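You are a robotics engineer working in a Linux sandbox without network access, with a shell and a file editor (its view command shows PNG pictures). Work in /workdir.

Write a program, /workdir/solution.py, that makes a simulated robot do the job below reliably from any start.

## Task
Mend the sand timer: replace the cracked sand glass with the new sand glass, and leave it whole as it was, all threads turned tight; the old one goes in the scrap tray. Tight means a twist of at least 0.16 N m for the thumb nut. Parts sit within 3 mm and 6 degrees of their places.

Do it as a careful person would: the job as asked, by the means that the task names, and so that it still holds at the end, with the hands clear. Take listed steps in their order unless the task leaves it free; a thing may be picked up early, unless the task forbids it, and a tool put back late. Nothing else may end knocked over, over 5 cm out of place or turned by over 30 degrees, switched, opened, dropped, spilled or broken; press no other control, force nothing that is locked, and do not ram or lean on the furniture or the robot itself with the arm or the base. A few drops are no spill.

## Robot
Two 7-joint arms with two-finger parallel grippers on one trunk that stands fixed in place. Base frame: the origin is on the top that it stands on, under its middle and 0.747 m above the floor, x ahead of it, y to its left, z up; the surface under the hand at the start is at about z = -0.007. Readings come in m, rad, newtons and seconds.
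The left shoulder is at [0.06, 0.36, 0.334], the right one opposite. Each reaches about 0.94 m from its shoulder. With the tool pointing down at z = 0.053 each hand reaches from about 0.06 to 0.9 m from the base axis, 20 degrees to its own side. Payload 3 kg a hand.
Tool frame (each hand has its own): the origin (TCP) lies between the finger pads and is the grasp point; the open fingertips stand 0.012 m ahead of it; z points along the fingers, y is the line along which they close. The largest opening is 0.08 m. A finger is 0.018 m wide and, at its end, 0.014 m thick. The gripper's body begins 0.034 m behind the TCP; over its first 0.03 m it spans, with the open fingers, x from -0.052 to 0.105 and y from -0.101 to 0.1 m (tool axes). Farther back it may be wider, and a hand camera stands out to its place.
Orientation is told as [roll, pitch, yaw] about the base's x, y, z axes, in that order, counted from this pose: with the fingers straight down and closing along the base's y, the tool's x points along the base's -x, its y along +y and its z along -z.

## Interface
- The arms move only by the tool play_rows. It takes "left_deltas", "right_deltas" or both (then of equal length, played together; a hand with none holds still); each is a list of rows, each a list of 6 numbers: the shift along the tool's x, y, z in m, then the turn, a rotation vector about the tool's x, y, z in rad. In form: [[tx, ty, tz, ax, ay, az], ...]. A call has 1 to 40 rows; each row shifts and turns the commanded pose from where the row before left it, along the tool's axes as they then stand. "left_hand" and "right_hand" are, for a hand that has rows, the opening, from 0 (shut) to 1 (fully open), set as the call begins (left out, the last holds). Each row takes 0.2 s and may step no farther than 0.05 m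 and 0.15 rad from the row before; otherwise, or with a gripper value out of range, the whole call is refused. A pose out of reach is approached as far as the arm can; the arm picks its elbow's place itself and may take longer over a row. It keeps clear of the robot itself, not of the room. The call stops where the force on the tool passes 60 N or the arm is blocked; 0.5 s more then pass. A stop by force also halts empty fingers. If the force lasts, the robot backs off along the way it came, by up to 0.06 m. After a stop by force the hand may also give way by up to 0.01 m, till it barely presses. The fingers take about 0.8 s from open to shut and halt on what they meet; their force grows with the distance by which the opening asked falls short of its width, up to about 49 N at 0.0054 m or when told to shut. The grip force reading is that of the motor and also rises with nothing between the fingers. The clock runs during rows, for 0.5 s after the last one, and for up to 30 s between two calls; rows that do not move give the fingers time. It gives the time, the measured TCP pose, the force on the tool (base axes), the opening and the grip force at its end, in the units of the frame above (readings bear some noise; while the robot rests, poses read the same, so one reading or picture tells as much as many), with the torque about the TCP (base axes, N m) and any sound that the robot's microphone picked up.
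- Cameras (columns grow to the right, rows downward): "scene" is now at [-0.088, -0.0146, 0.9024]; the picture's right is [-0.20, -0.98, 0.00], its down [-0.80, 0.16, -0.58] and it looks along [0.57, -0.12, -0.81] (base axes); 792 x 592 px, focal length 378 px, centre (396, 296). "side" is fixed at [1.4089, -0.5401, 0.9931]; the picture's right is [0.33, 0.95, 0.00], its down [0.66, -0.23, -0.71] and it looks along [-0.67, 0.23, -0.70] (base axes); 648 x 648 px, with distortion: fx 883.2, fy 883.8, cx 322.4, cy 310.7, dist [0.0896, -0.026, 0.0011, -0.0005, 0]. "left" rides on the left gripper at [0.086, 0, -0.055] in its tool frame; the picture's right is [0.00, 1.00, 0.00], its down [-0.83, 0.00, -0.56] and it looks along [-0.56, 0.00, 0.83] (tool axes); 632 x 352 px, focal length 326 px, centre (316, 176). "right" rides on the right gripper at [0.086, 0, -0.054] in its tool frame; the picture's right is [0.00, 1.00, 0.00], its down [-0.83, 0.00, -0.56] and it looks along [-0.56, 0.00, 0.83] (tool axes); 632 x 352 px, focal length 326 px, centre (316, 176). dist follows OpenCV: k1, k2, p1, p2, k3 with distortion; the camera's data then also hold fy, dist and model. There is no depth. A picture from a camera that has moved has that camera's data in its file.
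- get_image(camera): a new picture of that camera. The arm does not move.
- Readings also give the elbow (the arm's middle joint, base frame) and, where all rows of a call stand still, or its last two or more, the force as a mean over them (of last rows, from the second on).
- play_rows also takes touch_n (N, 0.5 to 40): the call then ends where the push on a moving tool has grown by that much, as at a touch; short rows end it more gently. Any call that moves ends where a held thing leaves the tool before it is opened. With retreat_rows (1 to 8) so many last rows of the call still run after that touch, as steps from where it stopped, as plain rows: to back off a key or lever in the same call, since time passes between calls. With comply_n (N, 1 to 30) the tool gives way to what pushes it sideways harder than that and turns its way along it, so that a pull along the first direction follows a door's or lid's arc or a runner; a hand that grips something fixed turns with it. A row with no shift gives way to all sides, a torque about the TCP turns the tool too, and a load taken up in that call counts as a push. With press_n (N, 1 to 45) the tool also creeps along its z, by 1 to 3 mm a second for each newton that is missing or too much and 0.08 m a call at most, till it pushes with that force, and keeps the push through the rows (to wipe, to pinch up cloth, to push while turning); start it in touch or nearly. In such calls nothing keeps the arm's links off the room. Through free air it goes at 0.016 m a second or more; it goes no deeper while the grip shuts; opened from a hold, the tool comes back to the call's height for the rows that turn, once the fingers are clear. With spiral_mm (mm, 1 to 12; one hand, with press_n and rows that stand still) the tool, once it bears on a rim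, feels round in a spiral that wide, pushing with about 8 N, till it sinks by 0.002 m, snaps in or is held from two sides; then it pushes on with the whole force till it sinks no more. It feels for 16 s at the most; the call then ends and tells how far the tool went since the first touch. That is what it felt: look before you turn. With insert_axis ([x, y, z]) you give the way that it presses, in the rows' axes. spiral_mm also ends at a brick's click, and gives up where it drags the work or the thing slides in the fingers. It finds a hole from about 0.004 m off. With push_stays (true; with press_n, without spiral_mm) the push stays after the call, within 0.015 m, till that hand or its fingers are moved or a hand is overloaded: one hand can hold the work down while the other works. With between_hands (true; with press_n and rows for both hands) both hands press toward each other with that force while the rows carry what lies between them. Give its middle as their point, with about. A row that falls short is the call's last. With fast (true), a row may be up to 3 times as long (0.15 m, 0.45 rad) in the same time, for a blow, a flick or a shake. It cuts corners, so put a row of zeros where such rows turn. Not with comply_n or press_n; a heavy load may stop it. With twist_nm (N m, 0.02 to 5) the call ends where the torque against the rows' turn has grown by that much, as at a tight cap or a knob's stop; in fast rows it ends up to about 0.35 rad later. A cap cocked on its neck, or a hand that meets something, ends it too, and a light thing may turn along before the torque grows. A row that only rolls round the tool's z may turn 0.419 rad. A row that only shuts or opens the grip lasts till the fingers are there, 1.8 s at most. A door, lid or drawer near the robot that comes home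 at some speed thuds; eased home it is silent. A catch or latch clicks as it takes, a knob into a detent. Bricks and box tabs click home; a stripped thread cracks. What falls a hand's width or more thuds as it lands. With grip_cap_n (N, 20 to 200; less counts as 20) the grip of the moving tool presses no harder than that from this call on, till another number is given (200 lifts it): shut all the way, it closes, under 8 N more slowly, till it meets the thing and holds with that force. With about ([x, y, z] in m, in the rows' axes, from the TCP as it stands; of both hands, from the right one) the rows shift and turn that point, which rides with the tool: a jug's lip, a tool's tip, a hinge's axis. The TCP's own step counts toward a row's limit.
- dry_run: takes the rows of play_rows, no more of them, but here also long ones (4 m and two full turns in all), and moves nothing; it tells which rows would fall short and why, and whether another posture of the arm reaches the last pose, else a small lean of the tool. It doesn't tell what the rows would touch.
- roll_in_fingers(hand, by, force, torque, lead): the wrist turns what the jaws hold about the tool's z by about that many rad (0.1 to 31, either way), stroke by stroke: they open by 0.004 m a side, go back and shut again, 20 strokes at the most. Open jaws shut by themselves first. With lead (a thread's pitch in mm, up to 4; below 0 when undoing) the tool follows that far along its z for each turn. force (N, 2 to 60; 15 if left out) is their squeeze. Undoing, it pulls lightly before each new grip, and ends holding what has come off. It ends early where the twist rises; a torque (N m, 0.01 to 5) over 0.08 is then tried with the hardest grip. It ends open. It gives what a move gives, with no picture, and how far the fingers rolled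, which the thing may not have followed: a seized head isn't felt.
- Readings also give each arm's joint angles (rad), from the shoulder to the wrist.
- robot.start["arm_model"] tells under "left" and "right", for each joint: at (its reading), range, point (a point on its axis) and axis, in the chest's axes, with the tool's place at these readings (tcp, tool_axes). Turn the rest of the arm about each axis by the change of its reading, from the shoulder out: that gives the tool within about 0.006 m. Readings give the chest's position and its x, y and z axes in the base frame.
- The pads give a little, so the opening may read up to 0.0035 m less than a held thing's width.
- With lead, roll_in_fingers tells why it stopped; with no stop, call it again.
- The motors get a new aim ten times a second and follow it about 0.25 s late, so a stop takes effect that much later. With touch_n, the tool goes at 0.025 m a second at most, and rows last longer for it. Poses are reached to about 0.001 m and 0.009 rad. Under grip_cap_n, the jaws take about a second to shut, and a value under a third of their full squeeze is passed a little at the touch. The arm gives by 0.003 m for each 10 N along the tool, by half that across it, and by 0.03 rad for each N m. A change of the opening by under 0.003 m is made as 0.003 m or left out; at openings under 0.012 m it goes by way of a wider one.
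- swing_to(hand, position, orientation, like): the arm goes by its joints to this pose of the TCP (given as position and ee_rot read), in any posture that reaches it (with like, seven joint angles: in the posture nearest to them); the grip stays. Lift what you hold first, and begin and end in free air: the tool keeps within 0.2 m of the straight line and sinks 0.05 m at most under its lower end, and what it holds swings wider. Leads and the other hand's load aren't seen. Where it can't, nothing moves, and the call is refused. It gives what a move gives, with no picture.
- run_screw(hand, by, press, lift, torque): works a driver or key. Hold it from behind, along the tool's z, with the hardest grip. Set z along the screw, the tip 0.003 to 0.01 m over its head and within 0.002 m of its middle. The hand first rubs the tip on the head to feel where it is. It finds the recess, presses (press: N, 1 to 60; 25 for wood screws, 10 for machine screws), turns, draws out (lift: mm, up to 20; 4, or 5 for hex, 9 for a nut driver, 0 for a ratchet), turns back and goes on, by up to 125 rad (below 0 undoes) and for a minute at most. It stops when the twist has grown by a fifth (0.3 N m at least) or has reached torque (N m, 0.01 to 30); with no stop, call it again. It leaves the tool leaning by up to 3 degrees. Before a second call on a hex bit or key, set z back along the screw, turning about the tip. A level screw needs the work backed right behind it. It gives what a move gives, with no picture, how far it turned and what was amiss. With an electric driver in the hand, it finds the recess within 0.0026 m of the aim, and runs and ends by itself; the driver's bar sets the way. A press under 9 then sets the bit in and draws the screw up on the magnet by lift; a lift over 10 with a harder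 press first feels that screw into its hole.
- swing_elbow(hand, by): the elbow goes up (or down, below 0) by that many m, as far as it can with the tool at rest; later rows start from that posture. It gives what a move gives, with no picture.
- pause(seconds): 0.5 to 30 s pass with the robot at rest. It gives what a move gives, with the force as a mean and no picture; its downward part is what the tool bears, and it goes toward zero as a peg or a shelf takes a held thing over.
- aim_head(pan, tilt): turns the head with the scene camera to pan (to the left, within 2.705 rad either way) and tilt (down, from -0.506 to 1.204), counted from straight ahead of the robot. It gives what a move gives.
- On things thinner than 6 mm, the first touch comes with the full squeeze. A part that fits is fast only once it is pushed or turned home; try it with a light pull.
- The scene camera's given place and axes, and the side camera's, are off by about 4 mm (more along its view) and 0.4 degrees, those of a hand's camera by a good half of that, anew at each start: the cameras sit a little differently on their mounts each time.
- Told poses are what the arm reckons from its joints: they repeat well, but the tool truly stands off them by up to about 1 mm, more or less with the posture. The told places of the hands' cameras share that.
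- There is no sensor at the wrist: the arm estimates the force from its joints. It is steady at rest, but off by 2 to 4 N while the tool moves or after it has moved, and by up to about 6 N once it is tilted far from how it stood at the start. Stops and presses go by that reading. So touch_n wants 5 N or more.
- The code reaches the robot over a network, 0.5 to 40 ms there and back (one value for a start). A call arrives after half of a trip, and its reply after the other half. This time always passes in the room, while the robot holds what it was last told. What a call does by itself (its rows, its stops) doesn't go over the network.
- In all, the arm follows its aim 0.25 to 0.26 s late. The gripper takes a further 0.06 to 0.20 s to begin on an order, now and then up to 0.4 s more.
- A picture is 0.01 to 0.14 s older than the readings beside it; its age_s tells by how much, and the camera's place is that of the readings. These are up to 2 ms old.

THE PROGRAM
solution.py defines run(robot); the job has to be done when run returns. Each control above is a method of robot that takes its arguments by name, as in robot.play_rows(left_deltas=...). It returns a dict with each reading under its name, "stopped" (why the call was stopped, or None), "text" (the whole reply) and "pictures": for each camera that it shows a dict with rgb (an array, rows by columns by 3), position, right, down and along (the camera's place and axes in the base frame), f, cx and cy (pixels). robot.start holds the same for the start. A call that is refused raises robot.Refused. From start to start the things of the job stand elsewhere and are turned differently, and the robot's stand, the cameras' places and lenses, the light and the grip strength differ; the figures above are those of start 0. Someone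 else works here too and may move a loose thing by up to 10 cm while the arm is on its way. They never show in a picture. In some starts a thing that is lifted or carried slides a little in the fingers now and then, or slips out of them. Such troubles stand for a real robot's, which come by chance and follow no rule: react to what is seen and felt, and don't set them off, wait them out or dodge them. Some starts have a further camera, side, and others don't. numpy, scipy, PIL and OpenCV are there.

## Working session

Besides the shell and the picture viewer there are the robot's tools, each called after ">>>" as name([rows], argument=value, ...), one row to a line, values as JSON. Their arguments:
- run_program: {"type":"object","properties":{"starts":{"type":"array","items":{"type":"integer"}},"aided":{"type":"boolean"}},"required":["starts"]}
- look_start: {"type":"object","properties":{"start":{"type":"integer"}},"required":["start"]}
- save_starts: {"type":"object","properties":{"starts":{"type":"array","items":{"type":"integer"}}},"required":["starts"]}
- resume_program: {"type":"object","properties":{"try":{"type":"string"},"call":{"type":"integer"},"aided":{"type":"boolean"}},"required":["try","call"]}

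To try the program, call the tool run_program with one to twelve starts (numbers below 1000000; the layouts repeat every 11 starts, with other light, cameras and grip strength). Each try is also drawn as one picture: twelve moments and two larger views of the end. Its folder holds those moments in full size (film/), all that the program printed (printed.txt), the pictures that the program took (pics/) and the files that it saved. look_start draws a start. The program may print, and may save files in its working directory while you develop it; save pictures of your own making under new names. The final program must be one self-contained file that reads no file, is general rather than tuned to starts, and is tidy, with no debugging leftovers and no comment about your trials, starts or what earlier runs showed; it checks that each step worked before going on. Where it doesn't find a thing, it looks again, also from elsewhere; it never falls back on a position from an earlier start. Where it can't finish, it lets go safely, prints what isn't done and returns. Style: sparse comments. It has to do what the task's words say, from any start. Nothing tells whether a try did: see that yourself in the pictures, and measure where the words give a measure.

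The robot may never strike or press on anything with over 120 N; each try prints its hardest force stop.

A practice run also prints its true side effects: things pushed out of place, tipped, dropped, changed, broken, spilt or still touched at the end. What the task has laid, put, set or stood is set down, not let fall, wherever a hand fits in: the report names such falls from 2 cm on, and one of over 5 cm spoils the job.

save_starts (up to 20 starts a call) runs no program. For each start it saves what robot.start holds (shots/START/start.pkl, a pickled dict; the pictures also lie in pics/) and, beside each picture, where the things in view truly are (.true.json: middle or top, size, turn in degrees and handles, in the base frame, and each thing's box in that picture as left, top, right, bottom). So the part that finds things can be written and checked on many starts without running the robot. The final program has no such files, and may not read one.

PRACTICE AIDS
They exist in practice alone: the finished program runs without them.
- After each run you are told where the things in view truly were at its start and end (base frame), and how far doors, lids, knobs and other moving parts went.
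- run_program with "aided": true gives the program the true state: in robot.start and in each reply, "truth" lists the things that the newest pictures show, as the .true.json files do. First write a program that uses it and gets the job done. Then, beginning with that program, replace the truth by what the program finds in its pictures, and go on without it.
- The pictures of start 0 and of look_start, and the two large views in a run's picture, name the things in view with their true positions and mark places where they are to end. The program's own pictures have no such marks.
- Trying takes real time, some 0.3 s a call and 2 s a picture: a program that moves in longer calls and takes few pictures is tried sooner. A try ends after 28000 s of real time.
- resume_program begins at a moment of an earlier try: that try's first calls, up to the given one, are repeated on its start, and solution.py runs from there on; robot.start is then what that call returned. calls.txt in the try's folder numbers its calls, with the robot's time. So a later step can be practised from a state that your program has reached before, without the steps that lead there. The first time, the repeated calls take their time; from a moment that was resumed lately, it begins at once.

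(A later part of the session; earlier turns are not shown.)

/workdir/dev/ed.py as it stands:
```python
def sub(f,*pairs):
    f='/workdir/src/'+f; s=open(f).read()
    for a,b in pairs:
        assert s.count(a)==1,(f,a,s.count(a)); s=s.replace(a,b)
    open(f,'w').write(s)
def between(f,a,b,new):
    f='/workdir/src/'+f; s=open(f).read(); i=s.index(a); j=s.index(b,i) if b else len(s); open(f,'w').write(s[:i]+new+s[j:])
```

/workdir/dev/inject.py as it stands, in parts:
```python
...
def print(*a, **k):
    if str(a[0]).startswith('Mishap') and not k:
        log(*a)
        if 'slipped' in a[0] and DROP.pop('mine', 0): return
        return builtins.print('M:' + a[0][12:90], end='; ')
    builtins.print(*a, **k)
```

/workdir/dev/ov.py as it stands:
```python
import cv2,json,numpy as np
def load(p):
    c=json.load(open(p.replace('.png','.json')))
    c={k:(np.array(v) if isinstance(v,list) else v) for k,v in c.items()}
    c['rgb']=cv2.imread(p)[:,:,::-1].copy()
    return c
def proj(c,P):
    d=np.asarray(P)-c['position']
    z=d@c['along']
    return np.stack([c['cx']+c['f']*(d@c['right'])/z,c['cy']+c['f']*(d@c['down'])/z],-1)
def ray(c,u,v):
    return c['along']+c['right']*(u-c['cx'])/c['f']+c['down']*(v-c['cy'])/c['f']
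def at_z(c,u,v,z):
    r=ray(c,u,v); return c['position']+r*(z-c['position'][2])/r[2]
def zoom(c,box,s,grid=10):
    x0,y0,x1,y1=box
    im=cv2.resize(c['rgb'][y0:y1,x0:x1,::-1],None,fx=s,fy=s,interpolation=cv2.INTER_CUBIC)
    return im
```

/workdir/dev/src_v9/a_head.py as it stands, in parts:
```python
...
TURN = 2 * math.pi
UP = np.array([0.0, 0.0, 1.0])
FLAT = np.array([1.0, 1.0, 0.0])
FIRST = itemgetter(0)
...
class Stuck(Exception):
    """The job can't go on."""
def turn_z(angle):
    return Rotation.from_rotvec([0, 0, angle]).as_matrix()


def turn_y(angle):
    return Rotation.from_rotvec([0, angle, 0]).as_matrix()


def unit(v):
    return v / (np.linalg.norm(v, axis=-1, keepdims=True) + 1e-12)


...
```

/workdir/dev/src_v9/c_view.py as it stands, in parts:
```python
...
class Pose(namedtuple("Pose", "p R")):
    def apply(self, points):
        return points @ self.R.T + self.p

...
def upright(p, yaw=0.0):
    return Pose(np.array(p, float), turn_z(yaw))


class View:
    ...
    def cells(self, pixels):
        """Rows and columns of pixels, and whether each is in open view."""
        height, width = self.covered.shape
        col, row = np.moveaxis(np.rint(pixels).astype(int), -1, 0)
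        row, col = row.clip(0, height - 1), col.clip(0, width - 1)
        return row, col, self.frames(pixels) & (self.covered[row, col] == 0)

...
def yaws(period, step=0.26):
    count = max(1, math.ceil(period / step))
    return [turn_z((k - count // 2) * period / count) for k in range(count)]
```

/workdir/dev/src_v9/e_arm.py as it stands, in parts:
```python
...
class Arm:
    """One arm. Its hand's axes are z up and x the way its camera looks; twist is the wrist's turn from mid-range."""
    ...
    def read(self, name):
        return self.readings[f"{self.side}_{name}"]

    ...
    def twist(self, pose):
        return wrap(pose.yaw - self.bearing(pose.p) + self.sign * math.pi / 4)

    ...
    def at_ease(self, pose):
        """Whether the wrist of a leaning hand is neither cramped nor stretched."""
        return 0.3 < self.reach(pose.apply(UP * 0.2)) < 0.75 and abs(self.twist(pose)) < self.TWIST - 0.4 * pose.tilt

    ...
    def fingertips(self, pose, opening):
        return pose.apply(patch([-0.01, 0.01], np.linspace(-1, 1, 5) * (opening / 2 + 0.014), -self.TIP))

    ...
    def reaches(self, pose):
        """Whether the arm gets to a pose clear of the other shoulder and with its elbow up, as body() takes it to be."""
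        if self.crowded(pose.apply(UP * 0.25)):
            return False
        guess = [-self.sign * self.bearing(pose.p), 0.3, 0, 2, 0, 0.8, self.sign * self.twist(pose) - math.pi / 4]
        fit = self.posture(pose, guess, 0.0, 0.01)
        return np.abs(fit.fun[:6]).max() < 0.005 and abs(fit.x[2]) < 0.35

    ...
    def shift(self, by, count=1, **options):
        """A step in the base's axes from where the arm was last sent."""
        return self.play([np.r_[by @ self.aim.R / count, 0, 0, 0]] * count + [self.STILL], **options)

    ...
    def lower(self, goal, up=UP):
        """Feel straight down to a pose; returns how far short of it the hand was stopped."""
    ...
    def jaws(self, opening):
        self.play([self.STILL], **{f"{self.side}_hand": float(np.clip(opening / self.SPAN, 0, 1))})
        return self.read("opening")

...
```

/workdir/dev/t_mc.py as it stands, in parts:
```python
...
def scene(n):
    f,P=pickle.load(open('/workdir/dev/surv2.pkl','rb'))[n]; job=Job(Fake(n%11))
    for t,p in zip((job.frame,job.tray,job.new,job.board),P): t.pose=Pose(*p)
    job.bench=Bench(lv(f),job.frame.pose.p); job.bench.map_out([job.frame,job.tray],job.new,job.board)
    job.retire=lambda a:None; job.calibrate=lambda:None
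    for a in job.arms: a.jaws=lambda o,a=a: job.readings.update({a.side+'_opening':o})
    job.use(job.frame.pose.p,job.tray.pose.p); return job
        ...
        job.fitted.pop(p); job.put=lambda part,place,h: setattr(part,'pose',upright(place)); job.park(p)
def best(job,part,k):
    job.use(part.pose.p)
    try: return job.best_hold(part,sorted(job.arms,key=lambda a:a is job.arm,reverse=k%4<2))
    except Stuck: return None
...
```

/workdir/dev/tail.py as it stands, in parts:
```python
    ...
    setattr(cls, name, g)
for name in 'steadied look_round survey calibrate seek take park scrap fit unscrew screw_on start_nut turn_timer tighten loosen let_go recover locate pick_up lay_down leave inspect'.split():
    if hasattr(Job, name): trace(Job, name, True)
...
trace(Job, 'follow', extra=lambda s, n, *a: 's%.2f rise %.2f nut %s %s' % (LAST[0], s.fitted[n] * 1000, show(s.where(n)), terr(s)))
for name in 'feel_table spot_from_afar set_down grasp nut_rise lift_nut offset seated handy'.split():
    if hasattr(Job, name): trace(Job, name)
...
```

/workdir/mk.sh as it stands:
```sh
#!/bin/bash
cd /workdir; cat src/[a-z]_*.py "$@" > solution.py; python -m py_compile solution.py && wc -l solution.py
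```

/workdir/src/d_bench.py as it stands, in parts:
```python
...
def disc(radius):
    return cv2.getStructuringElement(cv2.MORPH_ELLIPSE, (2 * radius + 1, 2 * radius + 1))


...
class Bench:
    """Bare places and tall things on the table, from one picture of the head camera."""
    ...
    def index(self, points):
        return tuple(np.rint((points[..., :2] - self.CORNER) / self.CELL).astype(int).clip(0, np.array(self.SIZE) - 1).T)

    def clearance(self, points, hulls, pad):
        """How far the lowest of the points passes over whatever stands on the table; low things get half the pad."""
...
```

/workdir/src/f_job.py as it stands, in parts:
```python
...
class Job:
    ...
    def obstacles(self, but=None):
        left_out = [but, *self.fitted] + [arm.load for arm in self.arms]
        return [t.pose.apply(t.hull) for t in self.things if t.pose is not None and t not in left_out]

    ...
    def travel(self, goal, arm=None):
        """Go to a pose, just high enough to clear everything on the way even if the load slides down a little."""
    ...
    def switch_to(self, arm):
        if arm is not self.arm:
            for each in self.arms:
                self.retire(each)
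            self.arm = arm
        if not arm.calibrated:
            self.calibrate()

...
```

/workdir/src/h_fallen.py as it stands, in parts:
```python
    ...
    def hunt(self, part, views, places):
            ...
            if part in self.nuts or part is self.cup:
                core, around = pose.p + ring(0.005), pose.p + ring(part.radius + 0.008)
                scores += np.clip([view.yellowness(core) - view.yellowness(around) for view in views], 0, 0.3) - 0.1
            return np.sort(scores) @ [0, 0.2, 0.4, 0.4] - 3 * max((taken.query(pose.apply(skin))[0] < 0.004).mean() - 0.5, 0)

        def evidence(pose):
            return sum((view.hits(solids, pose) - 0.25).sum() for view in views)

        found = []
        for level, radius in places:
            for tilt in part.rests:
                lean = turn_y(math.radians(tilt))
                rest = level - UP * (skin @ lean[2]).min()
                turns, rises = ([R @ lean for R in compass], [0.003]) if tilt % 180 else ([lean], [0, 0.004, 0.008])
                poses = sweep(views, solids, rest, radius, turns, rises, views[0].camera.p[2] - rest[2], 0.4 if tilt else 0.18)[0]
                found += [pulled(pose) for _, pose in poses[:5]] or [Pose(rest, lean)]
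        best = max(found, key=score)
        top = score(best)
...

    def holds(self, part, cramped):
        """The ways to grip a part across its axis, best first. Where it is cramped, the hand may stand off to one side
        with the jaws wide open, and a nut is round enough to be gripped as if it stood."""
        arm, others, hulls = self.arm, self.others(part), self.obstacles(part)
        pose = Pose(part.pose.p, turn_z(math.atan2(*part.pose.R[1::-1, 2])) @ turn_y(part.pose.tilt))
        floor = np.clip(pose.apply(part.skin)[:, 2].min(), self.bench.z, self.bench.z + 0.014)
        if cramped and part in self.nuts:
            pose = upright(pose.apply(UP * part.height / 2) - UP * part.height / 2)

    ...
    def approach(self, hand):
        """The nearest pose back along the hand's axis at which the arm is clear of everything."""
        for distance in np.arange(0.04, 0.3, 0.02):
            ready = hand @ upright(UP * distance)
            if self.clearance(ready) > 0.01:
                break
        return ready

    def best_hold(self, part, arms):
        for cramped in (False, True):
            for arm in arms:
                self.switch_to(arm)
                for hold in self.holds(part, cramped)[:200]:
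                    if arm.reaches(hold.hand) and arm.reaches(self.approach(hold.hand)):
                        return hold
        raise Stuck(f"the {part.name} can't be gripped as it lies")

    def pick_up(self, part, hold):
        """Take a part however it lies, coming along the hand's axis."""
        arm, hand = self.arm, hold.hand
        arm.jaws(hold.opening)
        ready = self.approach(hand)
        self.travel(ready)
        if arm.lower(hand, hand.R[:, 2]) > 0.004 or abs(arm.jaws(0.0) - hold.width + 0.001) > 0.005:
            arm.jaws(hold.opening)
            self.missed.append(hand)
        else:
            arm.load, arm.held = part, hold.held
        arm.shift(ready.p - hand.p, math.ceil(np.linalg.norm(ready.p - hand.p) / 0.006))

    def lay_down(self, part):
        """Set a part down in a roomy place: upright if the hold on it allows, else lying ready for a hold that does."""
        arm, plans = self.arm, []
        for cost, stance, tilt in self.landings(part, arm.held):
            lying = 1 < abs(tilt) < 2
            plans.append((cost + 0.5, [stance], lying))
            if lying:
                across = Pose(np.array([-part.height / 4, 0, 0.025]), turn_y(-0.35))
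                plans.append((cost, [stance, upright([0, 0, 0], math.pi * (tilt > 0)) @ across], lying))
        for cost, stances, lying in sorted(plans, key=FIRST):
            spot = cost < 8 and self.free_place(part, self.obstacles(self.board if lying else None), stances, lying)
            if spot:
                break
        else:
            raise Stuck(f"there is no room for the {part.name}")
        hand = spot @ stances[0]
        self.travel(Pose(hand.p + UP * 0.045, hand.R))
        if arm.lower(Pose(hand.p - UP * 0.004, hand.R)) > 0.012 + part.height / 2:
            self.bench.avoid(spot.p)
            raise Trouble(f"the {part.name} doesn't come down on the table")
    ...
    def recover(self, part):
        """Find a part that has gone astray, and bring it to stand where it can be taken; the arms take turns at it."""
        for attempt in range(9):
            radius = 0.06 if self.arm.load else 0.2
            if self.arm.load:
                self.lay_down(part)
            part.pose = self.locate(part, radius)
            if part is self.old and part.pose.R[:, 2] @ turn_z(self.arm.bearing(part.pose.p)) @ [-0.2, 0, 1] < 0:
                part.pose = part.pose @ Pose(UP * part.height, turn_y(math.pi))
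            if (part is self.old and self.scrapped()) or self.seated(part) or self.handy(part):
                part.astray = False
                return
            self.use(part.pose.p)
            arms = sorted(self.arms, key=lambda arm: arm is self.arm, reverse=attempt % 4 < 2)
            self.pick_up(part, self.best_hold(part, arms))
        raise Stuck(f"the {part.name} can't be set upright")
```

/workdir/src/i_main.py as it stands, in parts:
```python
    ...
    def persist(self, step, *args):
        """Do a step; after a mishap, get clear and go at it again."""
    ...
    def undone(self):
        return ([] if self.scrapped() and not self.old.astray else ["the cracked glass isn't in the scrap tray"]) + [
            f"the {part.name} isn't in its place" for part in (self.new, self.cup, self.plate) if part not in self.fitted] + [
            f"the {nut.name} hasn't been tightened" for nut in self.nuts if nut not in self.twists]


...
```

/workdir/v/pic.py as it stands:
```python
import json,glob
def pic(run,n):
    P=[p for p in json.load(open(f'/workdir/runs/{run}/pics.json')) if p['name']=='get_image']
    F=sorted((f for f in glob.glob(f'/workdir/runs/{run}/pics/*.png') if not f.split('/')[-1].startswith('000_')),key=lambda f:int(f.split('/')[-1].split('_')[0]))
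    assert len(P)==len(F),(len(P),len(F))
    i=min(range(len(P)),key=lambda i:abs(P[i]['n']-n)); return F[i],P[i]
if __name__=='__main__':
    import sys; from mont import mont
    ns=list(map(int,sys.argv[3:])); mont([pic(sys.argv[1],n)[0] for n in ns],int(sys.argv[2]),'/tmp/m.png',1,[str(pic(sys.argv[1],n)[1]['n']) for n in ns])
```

```bash
cd /workdir && export OMP_NUM_THREADS=1 OPENBLAS_NUM_THREADS=1 && cat > /tmp/e4.py <<'EOF'
exec(open('/workdir/dev/ed.py').read())
between('h_fallen.py', "    def holds(self, part, cramped):", "        found = []\n        for height, width, slant", '''    def awkwardness(self, part):
        """A measure of how awkward a pose of the hand at a part is; it is infinite where there is no room."""
        arm, others, hulls = self.arm, self.others(part), self.obstacles(part)
        floor = np.clip(part.pose.apply(part.skin)[:, 2].min(), self.bench.z, self.bench.z + 0.014)

        def penalty(hand, opening, width):
            body = arm.body(hand)
            room = min(arm.room(hand, opening, width, others), body[:, 2].min() - floor,
                       4 * (arm.fingertips(hand, opening)[:, 2].min() - floor + 0.002),
                       self.bench.clearance(body, [], 0) + 0.008, self.bench.clearance(body[len(Arm.PALM):], hulls, 0.004))
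            again = sum(np.linalg.norm(hand.p - old.p) < 0.01 and np.abs(hand.R - old.R).max() < 0.4 for old in self.missed)
            return math.inf if room < -0.001 else (600 * max(0.005 - room, 0) + 2 * again + 2.5 * (not arm.at_ease(hand))
                                                   + 0.5 * hand.tilt ** 2 + 0.05 * abs(arm.twist(hand)))

        return penalty

    def holds(self, part, cramped):
        """The ways to grip a part across its axis, best first. Where it is cramped, the hand may stand off to one side
        with the jaws wide open, and a nut is round enough to be gripped as if it stood."""
        arm, penalty = self.arm, self.awkwardness(part)
        pose = Pose(part.pose.p, turn_z(math.atan2(*part.pose.R[1::-1, 2])) @ turn_y(part.pose.tilt))
        if cramped and part in self.nuts:
            pose = upright(pose.apply(UP * part.height / 2) - UP * part.height / 2)
''')
sub('h_fallen.py',
("""                        return hold
        raise Stuck(f"the {part.name} can't be gripped as it lies")
""", """                        return hold
        return None

    def caress(self, part, away, opening):
        \"\"\"The best pose with the fingertips on the far side of a part's back.\"\"\"
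        top = np.r_[part.pose.apply(UP * part.height / 2)[:2], part.pose.apply(part.skin)[:, 2].max()]
        turns = [turn_z(math.atan2(away[1], away[0])) @ turn_y(lean) @ R
                 for lean in np.arange(0, 0.9, 0.1) for R in yaws(TURN, TURN / (2 if opening else 8))]
        hands = [Pose(top - away * part.radius / 2 + R[:, 2] * Arm.TIP + UP * 0.01, R) for R in turns]
        for arm in sorted(self.arms, key=lambda arm: arm is not self.arm):
            self.switch_to(arm)
            penalty = self.awkwardness(part)
            for cost, hand in sorted(((penalty(hand, opening, opening), hand) for hand in hands), key=FIRST):
                if cost < math.inf and abs(arm.twist(hand)) < Arm.TWIST and all(map(arm.reaches, (hand, self.approach(hand)))):
                    return hand
        raise Stuck(f"the {part.name} can't be reached as it lies")

    def roll_out(self, part):
        \"\"\"Stroke a part away from whatever hems it in.\"\"\"
        off = (part.pose.apply(UP * part.height / 2) - np.r_[self.others(part), self.bench.cells[self.bench.heights > 0]]) * FLAT
        away, axis = np.exp(-np.linalg.norm(off, axis=1) / 0.02) @ unit(off), part.pose.R[:, 2] * FLAT
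        away, opening = unit(away - unit(axis) * (away @ axis)), max(part.height / 2 - 0.014, 0)
        hand = self.caress(part, away, opening)
        arm, ready = self.arm, self.approach(hand)
        arm.jaws(opening)
        self.travel(ready)
        arm.lower(hand, hand.R[:, 2])
        for _ in range(4):
            if arm.lower(Pose(hand.p - UP * 0.014, hand.R)) < 0.001:
                break
            arm.shift(away * part.radius - UP * 0.001, 8)
            arm.shift(UP * 0.008)
            arm.shift(-away * part.radius / 2)
        arm.shift(ready.p - hand.p, math.ceil(np.linalg.norm(ready.p - hand.p) / 0.006))
"""),
("""            self.pick_up(part, self.best_hold(part, arms))
""", """            hold = self.best_hold(part, arms)
            if hold:
                self.pick_up(part, hold)
            else:
                self.roll_out(part)
"""))
EOF
python /tmp/e4.py && sed -i 's/def caress/def stroking/; s/self.caress/self.stroking/' src/h_fallen.py && ./mk.sh && ls dev/*.py && cat dev/hv.py | head -40; grep -n "" runs/048_start41/log.txt | tail -30 | cut -c1-200; tail -5 runs/048_start41/calls.txt
```

```text
1837 solution.py
dev/cal1.py
dev/cal2.py
dev/cal3.py
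dev/cal4.py
dev/cases.py
dev/ds.py
dev/e1.py
dev/e10.py
dev/e2.py
dev/e3.py
dev/e4.py
dev/e5.py
dev/e6.py
dev/e7.py
dev/e8.py
dev/e9.py
dev/ed.py
dev/g_nuts_single.py
dev/hv.py
dev/ik.py
dev/inject.py
dev/lib0.py
dev/lib1.py
dev/m_data.py
dev/m_full.py
dev/m_glass.py
dev/m_knob.py
dev/m_prof.py
dev/m_tight1.py
dev/m_truthfall.py
dev/ov.py
dev/solution_v7.py
dev/surv.py
dev/t_board.py
dev/t_hold.py
dev/t_hunt.py
dev/t_lay.py
dev/t_mc.py
dev/t_park.py
dev/t_pin.py
dev/t_show.py
dev/t_surv.py
dev/t_tray.py
dev/tail.py
dev/vis.py
dev/x_wander.py
exec(open('/workdir/dev/t_mc.py').read().split("def parkall")[0])
from pic import pic
import re
def handview(f,load,held,opening):
    v=lv(f); R=np.array([[0,1,0],[-.83,0,-.56],[-.56,0,.83]]).T*Arm.FLIP[:,None]
    v.hand=v.camera@Pose(np.array([-.086,0,.054]),Rotation.from_matrix(R).as_matrix()).inverse(); half=opening/2
    finger = np.r_[patch([-0.011, 0.011], [half - 0.001, half + 0.016], -0.014), patch([-0.011, 0.011], [half - 0.001, half + 0.017], 0.002), patch([-0.014, 0.014], [half + 0.002, half + 0.036], 0.034)]
    for side in (1, -1): v.cover(v.hand.apply(finger * [1, side, 1]))
    for s in load.solids: v.cover((v.hand @ held).apply(s.at + np.concatenate([ring(r + 0.002, z) for r, z in s.profile])))
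    return v
1363:~ [0.4,0.1,-0.1]
1364:. 642 t1002 l 7 [0.0,0.0,0.0] 0.00 > p [516.2,609.1,419.8] [-0.2,0.0,28.5] F [0.1,-0.4,-1.7] Tz-0.25 H [-0.1,0.6,0.7] q [-0.35,-0.13,-0.14] o40.0 g0
1365:~ [0.4,0.1,-0.1]
1366:> leave
1367:Traceback (most recent call last):
1368:  File "solution.py", line 1841, in run
1369:    main(job)
1370:    ~~~~^^^^^
1371:  File "solution.py", line 1849, in main
1372:    try: job.mend()
1373:         ~~~~~~~~^^
1374:  File "solution.py", line 1726, in mend
1375:    self.persist(self.carry, self.old, self.scrap, self.tray)
1376:    ~~~~~~~~~~~~^^^^^^^^^^^^^^^^^^^^^^^^^^^^^^^^^^^^^^^^^^^^^
1377:  File "solution.py", line 1698, in persist
1378:    return step(*args)
1379:  File "solution.py", line 1710, in carry
1380:    self.recover(part)
1381:    ~~~~~~~~~~~~^^^^^^
1382:  File "solution.py", line 1800, in g
1383:    try: r = f(self, *a, **k)
1384:             ~^^^^^^^^^^^^^^^
1385:  File "solution.py", line 1678, in recover
1386:    self.pick_up(part, self.best_hold(part, arms))
1387:                       ~~~~~~~~~~~~~~^^^^^^^^^^^^
1388:  File "solution.py", line 1627, in best_hold
1389:    raise Stuck(f"the {part.name} can't be gripped as it lies")
1390:<run_path>.Stuck: the cracked glass can't be gripped as it lies
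1391:
1392:mounts [-1.1,-0.5,3.7][0.39,-0.02,-0.00] [-0.1,0.3,-0.9][-0.06,-0.11,-0.08] real 1715.0572023391724
638 988.0 s swing_to
639 995.0 s play_rows
640 996.5 s swing_to
641 999.6 s play_rows
642 1001.6 s play_rows
```

```bash
cd /workdir && export OMP_NUM_THREADS=1 OPENBLAS_NUM_THREADS=1 && cat > dev/mkresume.py <<'EOF'
import sys,pickle,json,zlib,base64,numpy as np
run,case=sys.argv[1:3]
d=pickle.load(open(f'/workdir/runs/{run}/case{int(case):04d}.pkl','rb'))
L=lambda p: None if p is None else [np.array(x).tolist() for x in p]
s=dict(poses={k:L(v) for k,v in d['poses'].items()},fitted={k:float(v) for k,v in d['fitted'].items()},z=float(d['z']),side=d['side'],part=d['part'],found=L(d['found']),
       room=np.round(d['room'].astype(float),3).tolist(),heights=np.round(d['heights'].astype(float),3).tolist(),mounts=json.load(open(f'/workdir/runs/{run}/mounts.json')))
blob=base64.b64encode(zlib.compress(json.dumps(s).encode())).decode()
open('/workdir/dev/m_resume.py','w').write(f'''
import zlib, base64
S = json.loads(zlib.decompress(base64.b64decode("{blob}")))
def restore(job):
    P = lambda p: p and Pose(np.array(p[0]), np.array(p[1]))
    by = {{t.name: t for t in job.things}}
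    for k, v in S['poses'].items(): by[k].pose = P(v)
    job.fitted = {{by[k]: v for k, v in S['fitted'].items()}}
    b = job.bench = Bench.__new__(Bench); b.z = S['z']; b.room = np.array(S['room']); b.heights = np.array(S['heights'])
    b.edge = ndimage.distance_transform_edt(ndimage.binary_closing(b.room > 0, disc(15))) * b.CELL
    b.cells = np.stack(np.meshgrid(*map(np.arange, b.SIZE), [0], indexing="ij"), -1)[:, :, 0] * b.CELL + np.r_[b.CORNER, b.z]
    for a in job.arms:
        a.mount = P(S['mounts'][a.side]); a.calibrated = bool(np.abs(a.mount.p).max() > 0)
        if a.side == S['side']: job.arm = a
    job.home = job.frame.pose
    part = by[S['part']]; part.astray = True; part.pose = P(S['found'])
    return part
def main(job):
    part = restore(job)
    try: {sys.argv[3]}
    finally: job.persist(job.unload); job.persist(job.leave); print(job.undone())
''')
EOF
python dev/mkresume.py 048_start41 621 "job.persist(job.discard); job.persist(job.discard)"
sed -i "s/pick_up lay_down leave inspect/pick_up lay_down leave roll_out discard/; s/offset seated handy'/offset seated handy scrapped stroking'/" dev/tail.py
./mk.sh dev/tail.py dev/inject.py dev/m_resume.py; sed -n 615,625p runs/048_start41/calls.txt
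```

```text
2008 solution.py
615 938.5 s get_image
616 939.5 s play_rows
617 942.5 s play_rows
618 942.5 s get_image
619 945.1 s play_rows
620 946.0 s play_rows
621 946.1 s get_image
622 953.6 s play_rows
623 958.7 s play_rows
624 960.2 s swing_to
625 961.1 s play_rows
```

>>> resume_program(try="048_start41", call=621, aided=true)

```text
start 41: the program ran to its end; ended at 1026 s after 31 calls; force stops 0; side effects: none; picture: runs/049_start41/film.png
truly, at the start (base frame, m): timer frame middle [0.498, -0.215, 0.075], turned 59.0 degrees; new sand glass middle [0.362, -0.012, 0.056], turned -26.0 degrees; top plate middle [0.498, -0.215, 0.154], turned 59.0 degrees; thumb nut middle [0.459, -0.192, 0.161], turned 59.0 degrees; thumb nut middle [0.497, -0.26, 0.16], turned 59.0 degrees; thumb nut middle [0.537, -0.193, 0.161], turned 59.0 degrees; cracked sand glass middle [0.498, -0.215, 0.078], turned 59.0 degrees; scrap tray top [0.661, -0.448, -0.006], turned 126.0 degrees; timer leaflet middle [0.249, -0.305, 0.123], turned 130.0 degrees; spares board middle [0.33, 0.028, -0.003], turned 119.0 degrees; scrap tray middle [0.661, -0.448, 0.005], turned 126.0 degrees
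truly, at the end (base frame, m): timer frame middle [0.5, -0.215, 0.075], turned 16.0 degrees; new sand glass middle [0.362, -0.012, 0.056], turned -26.0 degrees; cork cup middle [0.74, -0.3, -0.004], turned 61.0 degrees; top plate middle [0.7, -0.62, 0.003], turned 34.0 degrees; thumb nut middle [0.801, -0.379, 0.0], turned 130.0 degrees; thumb nut middle [0.601, -0.58, 0.0], turned 131.0 degrees; thumb nut middle [0.741, -0.52, 0.0], turned -108.0 degrees; cracked sand glass middle [0.304, -0.187, 0.014], turned -151.0 degrees; scrap tray top [0.661, -0.448, -0.006], turned 126.0 degrees
crack s47 e1.0 t89/90 r198 z23; ["the cracked glass isn't in the scrap tray", "the new glass isn't in its place", "the cup isn't in its place", "the top plate isn't in its place", "the first thumb nut hasn't been tightened", "the second thumb nut hasn't been tightened", "the third thumb nut hasn't been tightened"]
FAILED 31 1025.9 Stuck("the cracked glass can't be reached as it lies") ~^^^^^^^^^^^^^^^
```

```bash
cd /workdir && export OMP_NUM_THREADS=1 OPENBLAS_NUM_THREADS=1 && ./mk.sh && cat > dev/t_roll.py <<'EOF'
exec(open('/workdir/dev/t_mc.py').read().split("def best")[0])
import json
exec(open('/workdir/dev/m_resume.py').read().split('def main')[0])
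job=scene(8); view=job.bench.view; part=restore(job); job.bench.view=view
print(part.pose.apply(UP*.058), part.pose.R[:,2])
m=part.pose.apply(UP*.058); i,j=job.bench.index(m)
np.set_printoptions(linewidth=250)
print((job.bench.heights[i+10:i-14:-1,j+12:j-22:-1]*100).astype(int))
EOF
python dev/t_roll.py; cd v; python pic.py 048_start41 2 612 615 618 621
```

```text
1837 solution.py
[ 0.30457777 -0.1867833   0.01410442] [-0.48190049  0.87618176  0.00880036]
[[ 0  0  0  0  0  0  0  0  0  0  0  0  0  0  0  0  0  0  0  0  0  0  0  1  3  7 10 12 13 13 13 14 14 15]
 [ 0  0  0  0  0  0  0  0  0  0  0  0  0  0  0  0  0  0  0  0  0  0  2  5  8 12 13 14 15 15 15 16 16 17]
 [ 0  0  0  0  0  0  0  0  0  0  0  0  0  0  0  0  0  0  0  0  0  2  5  8 12 14 16 16 17 17 17 18 18 19]
 [ 0  0  0  0  0  0  0  0  0  0  0  0  0  0  0  0  0  0  0  0  2  6  9 12 16 17 18 18 19 19 20 20 20 21]
 [ 0  0  0  0  0  0  0  0  0  0  0  0  0  0  0  0  0  0  0  3  8 10 12 17 18 19 20 20 21 21 21 22 22 22]
 [ 0  0  0  0  0  0  0  0  0  0  0  0  0  0  0  0  0  1  4  7 10 13 18 19 21 21 22 22 22 23 23 24 24 25]
 [ 0  0  0  0  0  0  0  0  0  0  0  0  0  0  0  0  1  4  7 11 14 17 21 22 23 23 23 24 24 24 25 26 26 26]
 [ 0  0  0  0  0  0  0  0  0  0  0  0  0  0  0  2  5  9 11 16 17 22 23 24 25 25 25 26 26 27 27 27 28 28]
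 [ 0  0  0  0  0  0  0  0  0  0  0  0  0  0  3  7  8 13 15 19 23 24 26 26 27 27 28 28 28 28 28 28 28 28]
 [ 0  0  0  0  0  0  0  0  0  0  0  0  0  4  6 10 13 17 20 23 26 27 28 28 28 28 28 28 28 28 28 28 28 28]
 [ 0  0  0  0  0  0  0  0  0  0  0  1  4  7 11 14 17 20 24 27 28 28 28 28 28 28 28 28 28 28 28 28 28 28]
 [ 0  0  0  0  0  0  0  0  0  0  1  5  9 11 15 18 21 24 28 28 28 28 28 28 28 28 28 28 28 28 28 28 28 28]
 [ 0  0  0  0  0  0  0  0  0  2  5  8 12 16 19 21 25 28 28 28 28 28 28 28 28 28 28 28 28 28 28 28 28 28]
 [ 0  0  0  0  0  0  0  0  3  6 10 13 16 19 21 26 28 28 28 28 28 28 28 28 28 28 28 28 28 28 28 28 28 28]
 [ 0  0  0  0  0  0  0  0  7 10 13 16 20 23 27 28 28 28 28 28 28 28 28 28 28 28 28 28 28 28 28 28 28 28]
 [ 0  0  0  0  0  0  2  0 11 14 17 20 23 27 28 28 28 28 28 28 28 28 28 28 28 28 28 28 28 28 28 28 28 28]
 [ 0  0  0  0  2  3  5 11 15 17 20 24 27 28 28 28 28 28 28 28 28 28 28 28 28 28 28 28 28 28 28 28 28 28]
 [ 0  0  0  3  5  6  6 15 19 22 24 28 28 28 28 28 28 28 28 28 28 28 28 28 28 28 28 28 28 28 28 28 28 27]
 [ 0  0  2  6  8 11 16 20 22 25 28 28 28 28 28 28 28 28 28 28 28 28 28 28 28 28 28 28 28 28 28 28 25 23]
 [ 0  3  8 11 11 13 20 23 27 28 28 28 28 28 28 28 28 28 28 28 28 28 28 28 28 28 28 28 28 28 28 26 26 24]
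 [ 4  8 11 13 14 20 24 27 28 28 28 28 28 28 28 28 28 28 28 28 28 28 28 28 28 28 28 28 28 28 28 28 26 24]
 [ 8 11 14 16 19 25 28 28 28 28 28 28 28 28 28 28 28 28 28 28 28 28 28 28 28 28 28 28 28 28 28 28 27 27]
 [12 16 19 19 21 28 28 28 28 28 28 28 28 28 28 28 28 28 28 28 28 28 28 28 28 28 28 28 28 28 28 28 28 28]
 [17 19 21 24 28 28 28 28 28 28 28 28 28 28 28 28 28 28 28 28 28 28 28 28 28 28 28 28 28 28 28 28 28 28]]
```

View /tmp/m.png

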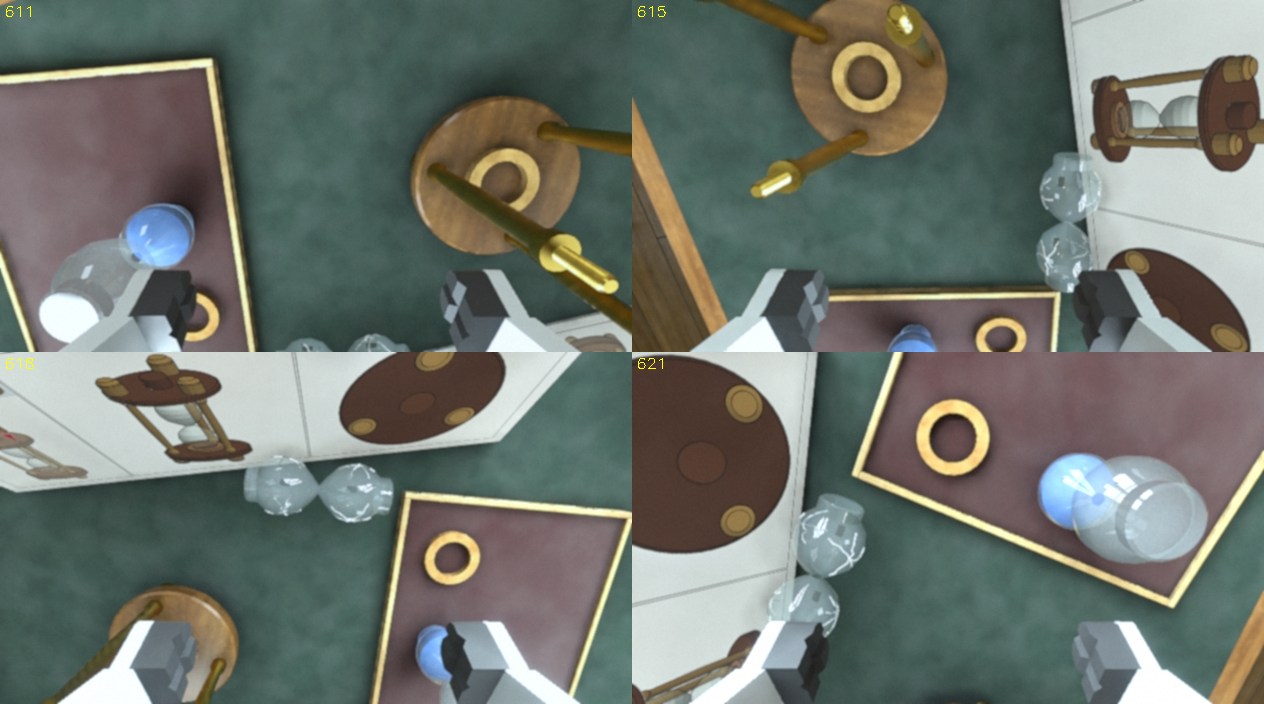

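```bash
cd /workdir && export OMP_NUM_THREADS=1 OPENBLAS_NUM_THREADS=1 && sed -i '/^np.set_printoptions/,$d' dev/t_roll.py && cat >> dev/t_roll.py <<'EOF'
self=job
off = (part.pose.apply(UP * part.height / 2) - np.r_[self.others(part), self.bench.cells[self.bench.heights > 0]]) * FLAT
away, axis = np.exp(-np.linalg.norm(off, axis=1) / 0.02) @ unit(off), part.pose.R[:, 2] * FLAT
away, opening = unit(away - unit(axis) * (away @ axis)), max(part.height / 2 - 0.014, 0)
print(away)
top = np.r_[part.pose.apply(UP * part.height / 2)[:2], part.pose.apply(part.skin)[:, 2].max()]
for arm in job.arms:
  for lean in np.arange(0,0.9,0.1):
    for R0 in yaws(TURN,math.pi):
        R=turn_z(math.atan2(away[1], away[0])) @ turn_y(lean) @ R0
        hand=Pose(top - away * part.radius / 2 + R[:, 2] * Arm.TIP + UP * 0.01, R); body=arm.body(hand); n=len(Arm.PALM); w=len(Arm.WRIST)
        print(arm.side,'%.1f tw%.2f'%(lean,arm.twist(hand)),'room %.3f'%arm.room(hand,opening,opening,job.others(part)),'palm %.3f wrist %.3f fore %.3f'%tuple(job.bench.clearance(b,[],0) for b in (body[:n],body[n:n+w],body[n+w:])),'hulls %.3f'%job.bench.clearance(body[n:],job.obstacles(part),.004),arm.reaches(hand))
EOF
python dev/t_roll.py
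```

```text
[ 0.30457777 -0.1867833   0.01410442] [-0.48190049  0.87618176  0.00880036]
[0.87621388 0.48192244 0.        ]
left 0.0 tw-0.68 room 0.043 palm -0.177 wrist -0.101 fore -0.043 hulls -0.101 False
left 0.0 tw2.46 room 0.043 palm -0.177 wrist -0.101 fore -0.043 hulls -0.101 False
left 0.1 tw-0.69 room 0.043 palm -0.163 wrist -0.077 fore -0.034 hulls -0.077 False
left 0.1 tw2.46 room 0.043 palm -0.163 wrist -0.077 fore -0.034 hulls -0.077 False
left 0.2 tw-0.69 room 0.043 palm -0.161 wrist -0.041 fore 0.044 hulls -0.041 True
left 0.2 tw2.45 room 0.043 palm -0.161 wrist -0.041 fore 0.044 hulls -0.041 True
left 0.3 tw-0.69 room 0.041 palm -0.123 wrist -0.034 fore 0.061 hulls -0.034 True
left 0.3 tw2.45 room 0.043 palm -0.151 wrist -0.034 fore 0.061 hulls -0.034 True
left 0.4 tw-0.69 room 0.037 palm -0.120 wrist -0.013 fore 0.156 hulls -0.013 True
left 0.4 tw2.45 room 0.037 palm -0.141 wrist -0.013 fore 0.156 hulls -0.013 True
left 0.5 tw-0.69 room 0.028 palm -0.096 wrist 0.074 fore 1.170 hulls 0.050 True
left 0.5 tw2.45 room 0.028 palm -0.136 wrist 0.074 fore 1.170 hulls 0.050 True
left 0.6 tw-0.69 room 0.024 palm -0.055 wrist 0.159 fore 1.158 hulls 0.032 True
left 0.6 tw2.45 room 0.024 palm -0.123 wrist 0.159 fore 1.158 hulls 0.032 True
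left 0.7 tw-0.70 room 0.024 palm -0.015 wrist 0.243 fore 1.145 hulls 0.021 True
left 0.7 tw2.45 room 0.024 palm -0.109 wrist 0.243 fore 1.145 hulls 0.021 True
left 0.8 tw-0.70 room 0.009 palm -0.016 wrist 1.098 fore 1.132 hulls 0.010 True
left 0.8 tw2.44 room 0.009 palm -0.103 wrist 1.098 fore 1.132 hulls 0.010 True
right 0.0 tw2.24 room 0.043 palm -0.177 wrist -0.101 fore -0.019 hulls -0.101 False
right 0.0 tw-0.90 room 0.043 palm -0.177 wrist -0.101 fore -0.019 hulls -0.101 False
right 0.1 tw2.24 room 0.043 palm -0.163 wrist -0.086 fore -0.016 hulls -0.086 False
right 0.1 tw-0.90 room 0.043 palm -0.163 wrist -0.086 fore -0.016 hulls -0.086 True
right 0.2 tw2.24 room 0.043 palm -0.161 wrist -0.042 fore -0.014 hulls -0.042 True
right 0.2 tw-0.90 room 0.043 palm -0.161 wrist -0.042 fore -0.014 hulls -0.042 True
right 0.3 tw2.24 room 0.041 palm -0.123 wrist -0.036 fore -0.013 hulls -0.036 True
right 0.3 tw-0.90 room 0.043 palm -0.151 wrist -0.036 fore -0.013 hulls -0.036 True
right 0.4 tw2.24 room 0.037 palm -0.120 wrist -0.031 fore -0.015 hulls -0.031 True
right 0.4 tw-0.90 room 0.037 palm -0.141 wrist -0.031 fore -0.015 hulls -0.031 True
right 0.5 tw2.24 room 0.028 palm -0.096 wrist 0.021 fore -0.006 hulls -0.006 True
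right 0.5 tw-0.90 room 0.028 palm -0.136 wrist 0.021 fore -0.006 hulls -0.006 True
right 0.6 tw2.24 room 0.024 palm -0.055 wrist 0.121 fore 0.051 hulls 0.051 True
right 0.6 tw-0.90 room 0.024 palm -0.123 wrist 0.121 fore 0.051 hulls 0.051 True
right 0.7 tw2.24 room 0.024 palm -0.015 wrist 0.230 fore 0.075 hulls 0.075 True
right 0.7 tw-0.90 room 0.024 palm -0.109 wrist 0.230 fore 0.075 hulls 0.075 True
right 0.8 tw2.24 room 0.009 palm -0.016 wrist 1.097 fore 0.096 hulls 0.096 True
right 0.8 tw-0.90 room 0.009 palm -0.103 wrist 1.097 fore 0.096 hulls 0.096 True
```

```bash
cd /workdir && export OMP_NUM_THREADS=1 OPENBLAS_NUM_THREADS=1 && cat > /tmp/e5.py <<'EOF'
exec(open('/workdir/dev/ed.py').read())
sub('h_fallen.py',
("    def awkwardness(self, part):", "    def awkwardness(self, part, cramped):"),
("""self.bench.z, self.bench.z + 0.014)

        def penalty""", """self.bench.z, self.bench.z + 0.014)
        ground = self.bench.z + ndimage.minimum_filter(self.bench.heights, 1 + 2 * cramped)

        def penalty"""),
("""                       self.bench.clearance(body, [], 0) + 0.008, self.bench.clearance(body[len(Arm.PALM):], hulls, 0.004))""",
"""                       (body[:, 2] - ground[self.bench.index(body)]).min() + 0.008,
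                       self.bench.clearance(body[len(Arm.PALM):], hulls, 0.004))"""),
("self.arm, self.awkwardness(part)", "self.arm, self.awkwardness(part, cramped)"),
("penalty = self.awkwardness(part)", "penalty = self.awkwardness(part, True)"))
EOF
python /tmp/e5.py && ./mk.sh && sed -i '/^self=job/,$d' dev/t_roll.py && cat >> dev/t_roll.py <<'EOF'
h=job.best_hold(part,job.arms); print(h and (job.arm.side,h.cost,h.hand.p,h.hand.tilt,h.opening,h.width))
h=job.stroking(part,np.array([0.876,0.482,0]),0.044); print(job.arm.side,h.p,h.tilt)
EOF
python dev/t_roll.py
```

```text
1839 solution.py
[ 0.30457777 -0.1867833   0.01410442] [-0.48190049  0.87618176  0.00880036]
None
right [ 0.30000218 -0.18930091  0.05746276] 0.6000000000000003
```

```bash
cd /workdir && ./mk.sh dev/tail.py dev/inject.py dev/m_resume.py
```

```text
2010 solution.py
```

>>> resume_program(try="048_start41", call=621, aided=true)

```text
start 41: the program ran to its end; ended at 1291 s after 150 calls; force stops 0; side effects: none; picture: runs/050_start41/film.png
truly, at the start (base frame, m): timer frame middle [0.498, -0.215, 0.075], turned 59.0 degrees; new sand glass middle [0.362, -0.012, 0.056], turned -26.0 degrees; top plate middle [0.498, -0.215, 0.154], turned 59.0 degrees; thumb nut middle [0.459, -0.192, 0.161], turned 59.0 degrees; thumb nut middle [0.497, -0.26, 0.16], turned 59.0 degrees; thumb nut middle [0.537, -0.193, 0.161], turned 59.0 degrees; cracked sand glass middle [0.498, -0.215, 0.078], turned 59.0 degrees; scrap tray top [0.661, -0.448, -0.006], turned 126.0 degrees; timer leaflet middle [0.249, -0.305, 0.123], turned 130.0 degrees; spares board middle [0.33, 0.028, -0.003], turned 119.0 degrees; scrap tray middle [0.661, -0.448, 0.005], turned 126.0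 degrees
truly, at the end (base frame, m): timer frame middle [0.5, -0.215, 0.075], turned 16.0 degrees; new sand glass middle [0.661, -0.448, 0.052], turned -39.0 degrees; cork cup middle [0.74, -0.3, -0.004], turned 61.0 degrees; top plate middle [0.7, -0.62, 0.003], turned 34.0 degrees; thumb nut middle [0.801, -0.379, 0.0], turned 130.0 degrees; thumb nut middle [0.601, -0.58, 0.0], turned 131.0 degrees; thumb nut middle [0.741, -0.52, 0.0], turned -108.0 degrees; cracked sand glass middle [0.304, -0.187, 0.014], turned -151.0 degrees; scrap tray top [0.661, -0.448, -0.006], turned 126.0 degrees
crack s33 e3.4 t87/90 r198 z23; crack s23 e207.9 t14/90 r198 z23; crack s45 e189.8 t179/90 r198 z23; crack s49 e356.2 t179/90 r198 z23; crack s52 e356.3 t179/90 r198 z23; ["the new glass isn't in its place", "the cup isn't in its place", "the top plate isn't in its place", "the first thumb nut hasn't been tightened", "the second thumb nut hasn't been tightened", "the third thumb nut hasn't been tightened"]
done 150 calls 1290.5 s
```

```bash
cd /workdir && grep -n "HUNT\|look_round\|handy\|locate\|= seated\|scrapped" runs/050_start41/log.txt | cut -c1-170 | head -40; ls runs/050_start41/*.pkl runs/049_start41/*.pkl; cat dev/t_hunt.py; cat dev/cases.py; python - <<'EOF'
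import pickle
d=pickle.load(open('/workdir/runs/048_start41/case0621.pkl','rb')); print(d['poses']['new glass'])
EOF
```

```text
3:  > locate cracked glass 0.2
4:   > look_round [332.5,-237.6,-9.7] 0.26
29:   = look_round [332.5,-237.6,-9.7] 0.26 -> (view5 view8 view11 view14) 
30:   HUNT 2 crack s0.40 e1.1 t89/90 r198 z23 124s
31:   > look_round [305.0,-187.4,-9.6] 0.157
54:   = look_round [305.0,-187.4,-9.6] 0.157 -> (view18 view21 view24 view27) 
55:   HUNT 1 crack s0.33 e3.4 t87/90 r198 z23 7s
56:   > look_round [532.5,-237.6,-9.7] 0.26
81:   = look_round [532.5,-237.6,-9.7] 0.26 -> (view31 view34 view38 view41) 
82:   HUNT 2 crack s0.29 e196.3 t162/90 r198 z23 155s
83:   > look_round [492.8,-219.5,-2.6] 0.2342
100:   = look_round [492.8,-219.5,-2.6] 0.2342 -> (view45 view47 view49 view51) 
101:   HUNT 1 crack s0.23 e207.9 t14/90 r198 z23 7s
102:   > look_round [432.5,-64.4,-9.7] 0.26
120:   = look_round [432.5,-64.4,-9.7] 0.26 -> (view56 view58 view60 view62) 
121:   HUNT 2 crack s0.43 e190.0 t179/90 r198 z23 142s
122:   > look_round [362.4,-11.6,-0.6] 0.2333
142:   = look_round [362.4,-11.6,-0.6] 0.2333 -> (view66 view69 view72 view74) 
143:   HUNT 1 crack s0.45 e189.8 t179/90 r198 z23 7s
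144:  = locate cracked glass 0.2 -> [362.3,-11.9,115.4]y180.0t179.8 
145:  = scrapped -> False 
146:  = seated cracked glass -> False 
149:  = handy cracked glass -> False 
182:  > locate cracked glass 0.06
183:   > look_round [640.1,-299.2,-9.7] 0.26
207:   = look_round [640.1,-299.2,-9.7] 0.26 -> (view94 view97 view100 view103) 
208:   HUNT 1 crack s0.49 e356.2 t179/90 r198 z23 20s
209:   > look_round [640.0,-299.8,-8.5] 0.2253
225:   = look_round [640.0,-299.8,-8.5] 0.2253 -> (view106 view108 view110 view113) 
226:   HUNT 1 crack s0.52 e356.3 t179/90 r198 z23 7s
227:  = locate cracked glass 0.06 -> [639.9,-299.8,107.3]y-180.0t179.8 
228:  = scrapped -> False 
229:  = seated cracked glass -> False 
232:  = handy cracked glass -> True 
233: = scrapped -> False 
297: = scrapped -> True 
304: = scrapped -> True 
315:= scrapped -> True 
runs/049_start41/case0010.pkl
runs/049_start41/case0026.pkl
runs/050_start41/case0014.pkl
runs/050_start41/case0027.pkl
runs/050_start41/case0041.pkl
runs/050_start41/case0051.pkl
runs/050_start41/case0062.pkl
runs/050_start41/case0074.pkl
runs/050_start41/case0103.pkl
runs/050_start41/case0113.pkl
import sys,time; sys.path[:0]=['/workdir/dev']
from cases import *
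exec(open('/workdir/dev/vis.py').read())
START=pickle.load(open('/workdir/shots/0/start.pkl','rb'))
class R0: start=START; Refused=Exception
OLD={'thumb nut 1':'first thumb nut','thumb nut 2':'second thumb nut','thumb nut 3':'third thumb nut'}
def setup(d,load=True):
    job=Job(R0); by={t.name:t for t in job.things}; by.update({a:by[b] for a,b in OLD.items()})
    for n,p in d['poses'].items(): by[n].pose=None if p is None else Pose(*p)
    job.fitted={by[n]:r for n,r in d['fitted'].items()}
    b=job.bench=Bench.__new__(Bench); b.z=d['z']; b.room=d.get('room'); b.heights=d.get('heights')
    b.cells=np.stack(np.meshgrid(*map(np.arange,b.SIZE),[0],indexing="ij"),-1)[:,:,0]*b.CELL+np.r_[b.CORNER,b.z]
    job.arm=job.arms[d['side']=='right']
    views=[]
    for w in d['views'] if load else []:
        v=lv(pic(d['run'],w['n'])[0]); v.camera=Pose(*w['camera']); v.hand=Pose(*w['hand']); v.covered=np.unpackbits(w['covered']).reshape(v.covered.shape); views.append(v)
    part=by[d['part']]; part.pose=None; name=NM['thumb nut' if 'nut' in d['part'] else d['part']]
    c=list({tuple(t['centre']):t for v in d['views'] for t in v['truth'] if t['name']==name}.values())
    if part in job.nuts:
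        o=[job.where(n).apply(UP*.01) for n in job.nuts if n is not part]
        c=[t for t in c if min(np.linalg.norm(x-t['centre']) for x in o)>0.006]
    if 'places' not in d: d['places']=[(d['p0'][0]*FLAT+UP*d['z'],0.2)]+[(job.frame.pose.p+UP*z,0.06) for z in part.ledges]
    return job,part,views,c
def one(d):
    job,part,views,c=setup(d); t0=time.time()
    s,pose=job.hunt(part,views,d['places']); m=pose.apply(UP*part.height/2)
    t=min(c,key=lambda t:np.linalg.norm(m-t['centre'])) if c else dict(centre=[0,0,0],tilt=-1)
    far=max([x for x,p in job.found if np.linalg.norm(p.p-m)>0.025]+[0])
    alt=max([x for x,p in job.near if p.R[:,2]@pose.R[:,2]<0.7]+[-99]); ev=max(x for x,p in job.near)
    e=np.linalg.norm(m-t['centre'])*1000; tl=math.degrees(pose.tilt)
    bad=e>2.5 or min(abs(tl-t['tilt']),abs(180-tl-t['tilt']) if part is job.old else 99)>6
    return bad,'%s %s%s s%.2f far%.2f ev%d/%d e%.1f t%d/%d %ds%s'%(d['id'][1:],part.name[:5],'*'*(len(d['places'])==1),s,far,ev,alt,e,tl,t['tilt'],time.time()-t0,' BAD n%d'%len(c) if bad else '')
if __name__=='__main__':
    from multiprocessing import Pool
    D=[d for d in cases(sys.argv[1]) if len(sys.argv)<3 or any(a in d['id'] or a in d['part'] or (a=='wide' and len(d['places'])>1) for a in sys.argv[2:])]
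    with Pool(2) as P:
        for bad,l in P.imap(one,D): print(l,flush=True)
import sys,glob,pickle,json
sys.path[:0]=['/workdir/dev','/workdir/v']
from pic import pic
import ov, numpy as np
NM={'thumb nut':'thumb nut','top plate':'top plate','cup':'cork cup','cracked glass':'cracked sand glass','new glass':'new sand glass'}
def cases(pat='025_*'):
    for f in sorted(glob.glob(f'/workdir/runs/{pat}/case*.pkl')):
        d=pickle.load(open(f,'rb')); d['run']=f.split('/')[-2]; d['id']=d['run'].replace('_start','s')+'c'+f[-8:-4]; yield d
(array([ 0.36816202, -0.00762835, -0.0017    ]), array([[ 1.00000000e+00, -2.18741588e-06,  0.00000000e+00],
       [ 2.18741588e-06,  1.00000000e+00,  0.00000000e+00],
       [ 0.00000000e+00,  0.00000000e+00,  1.00000000e+00]]))
```

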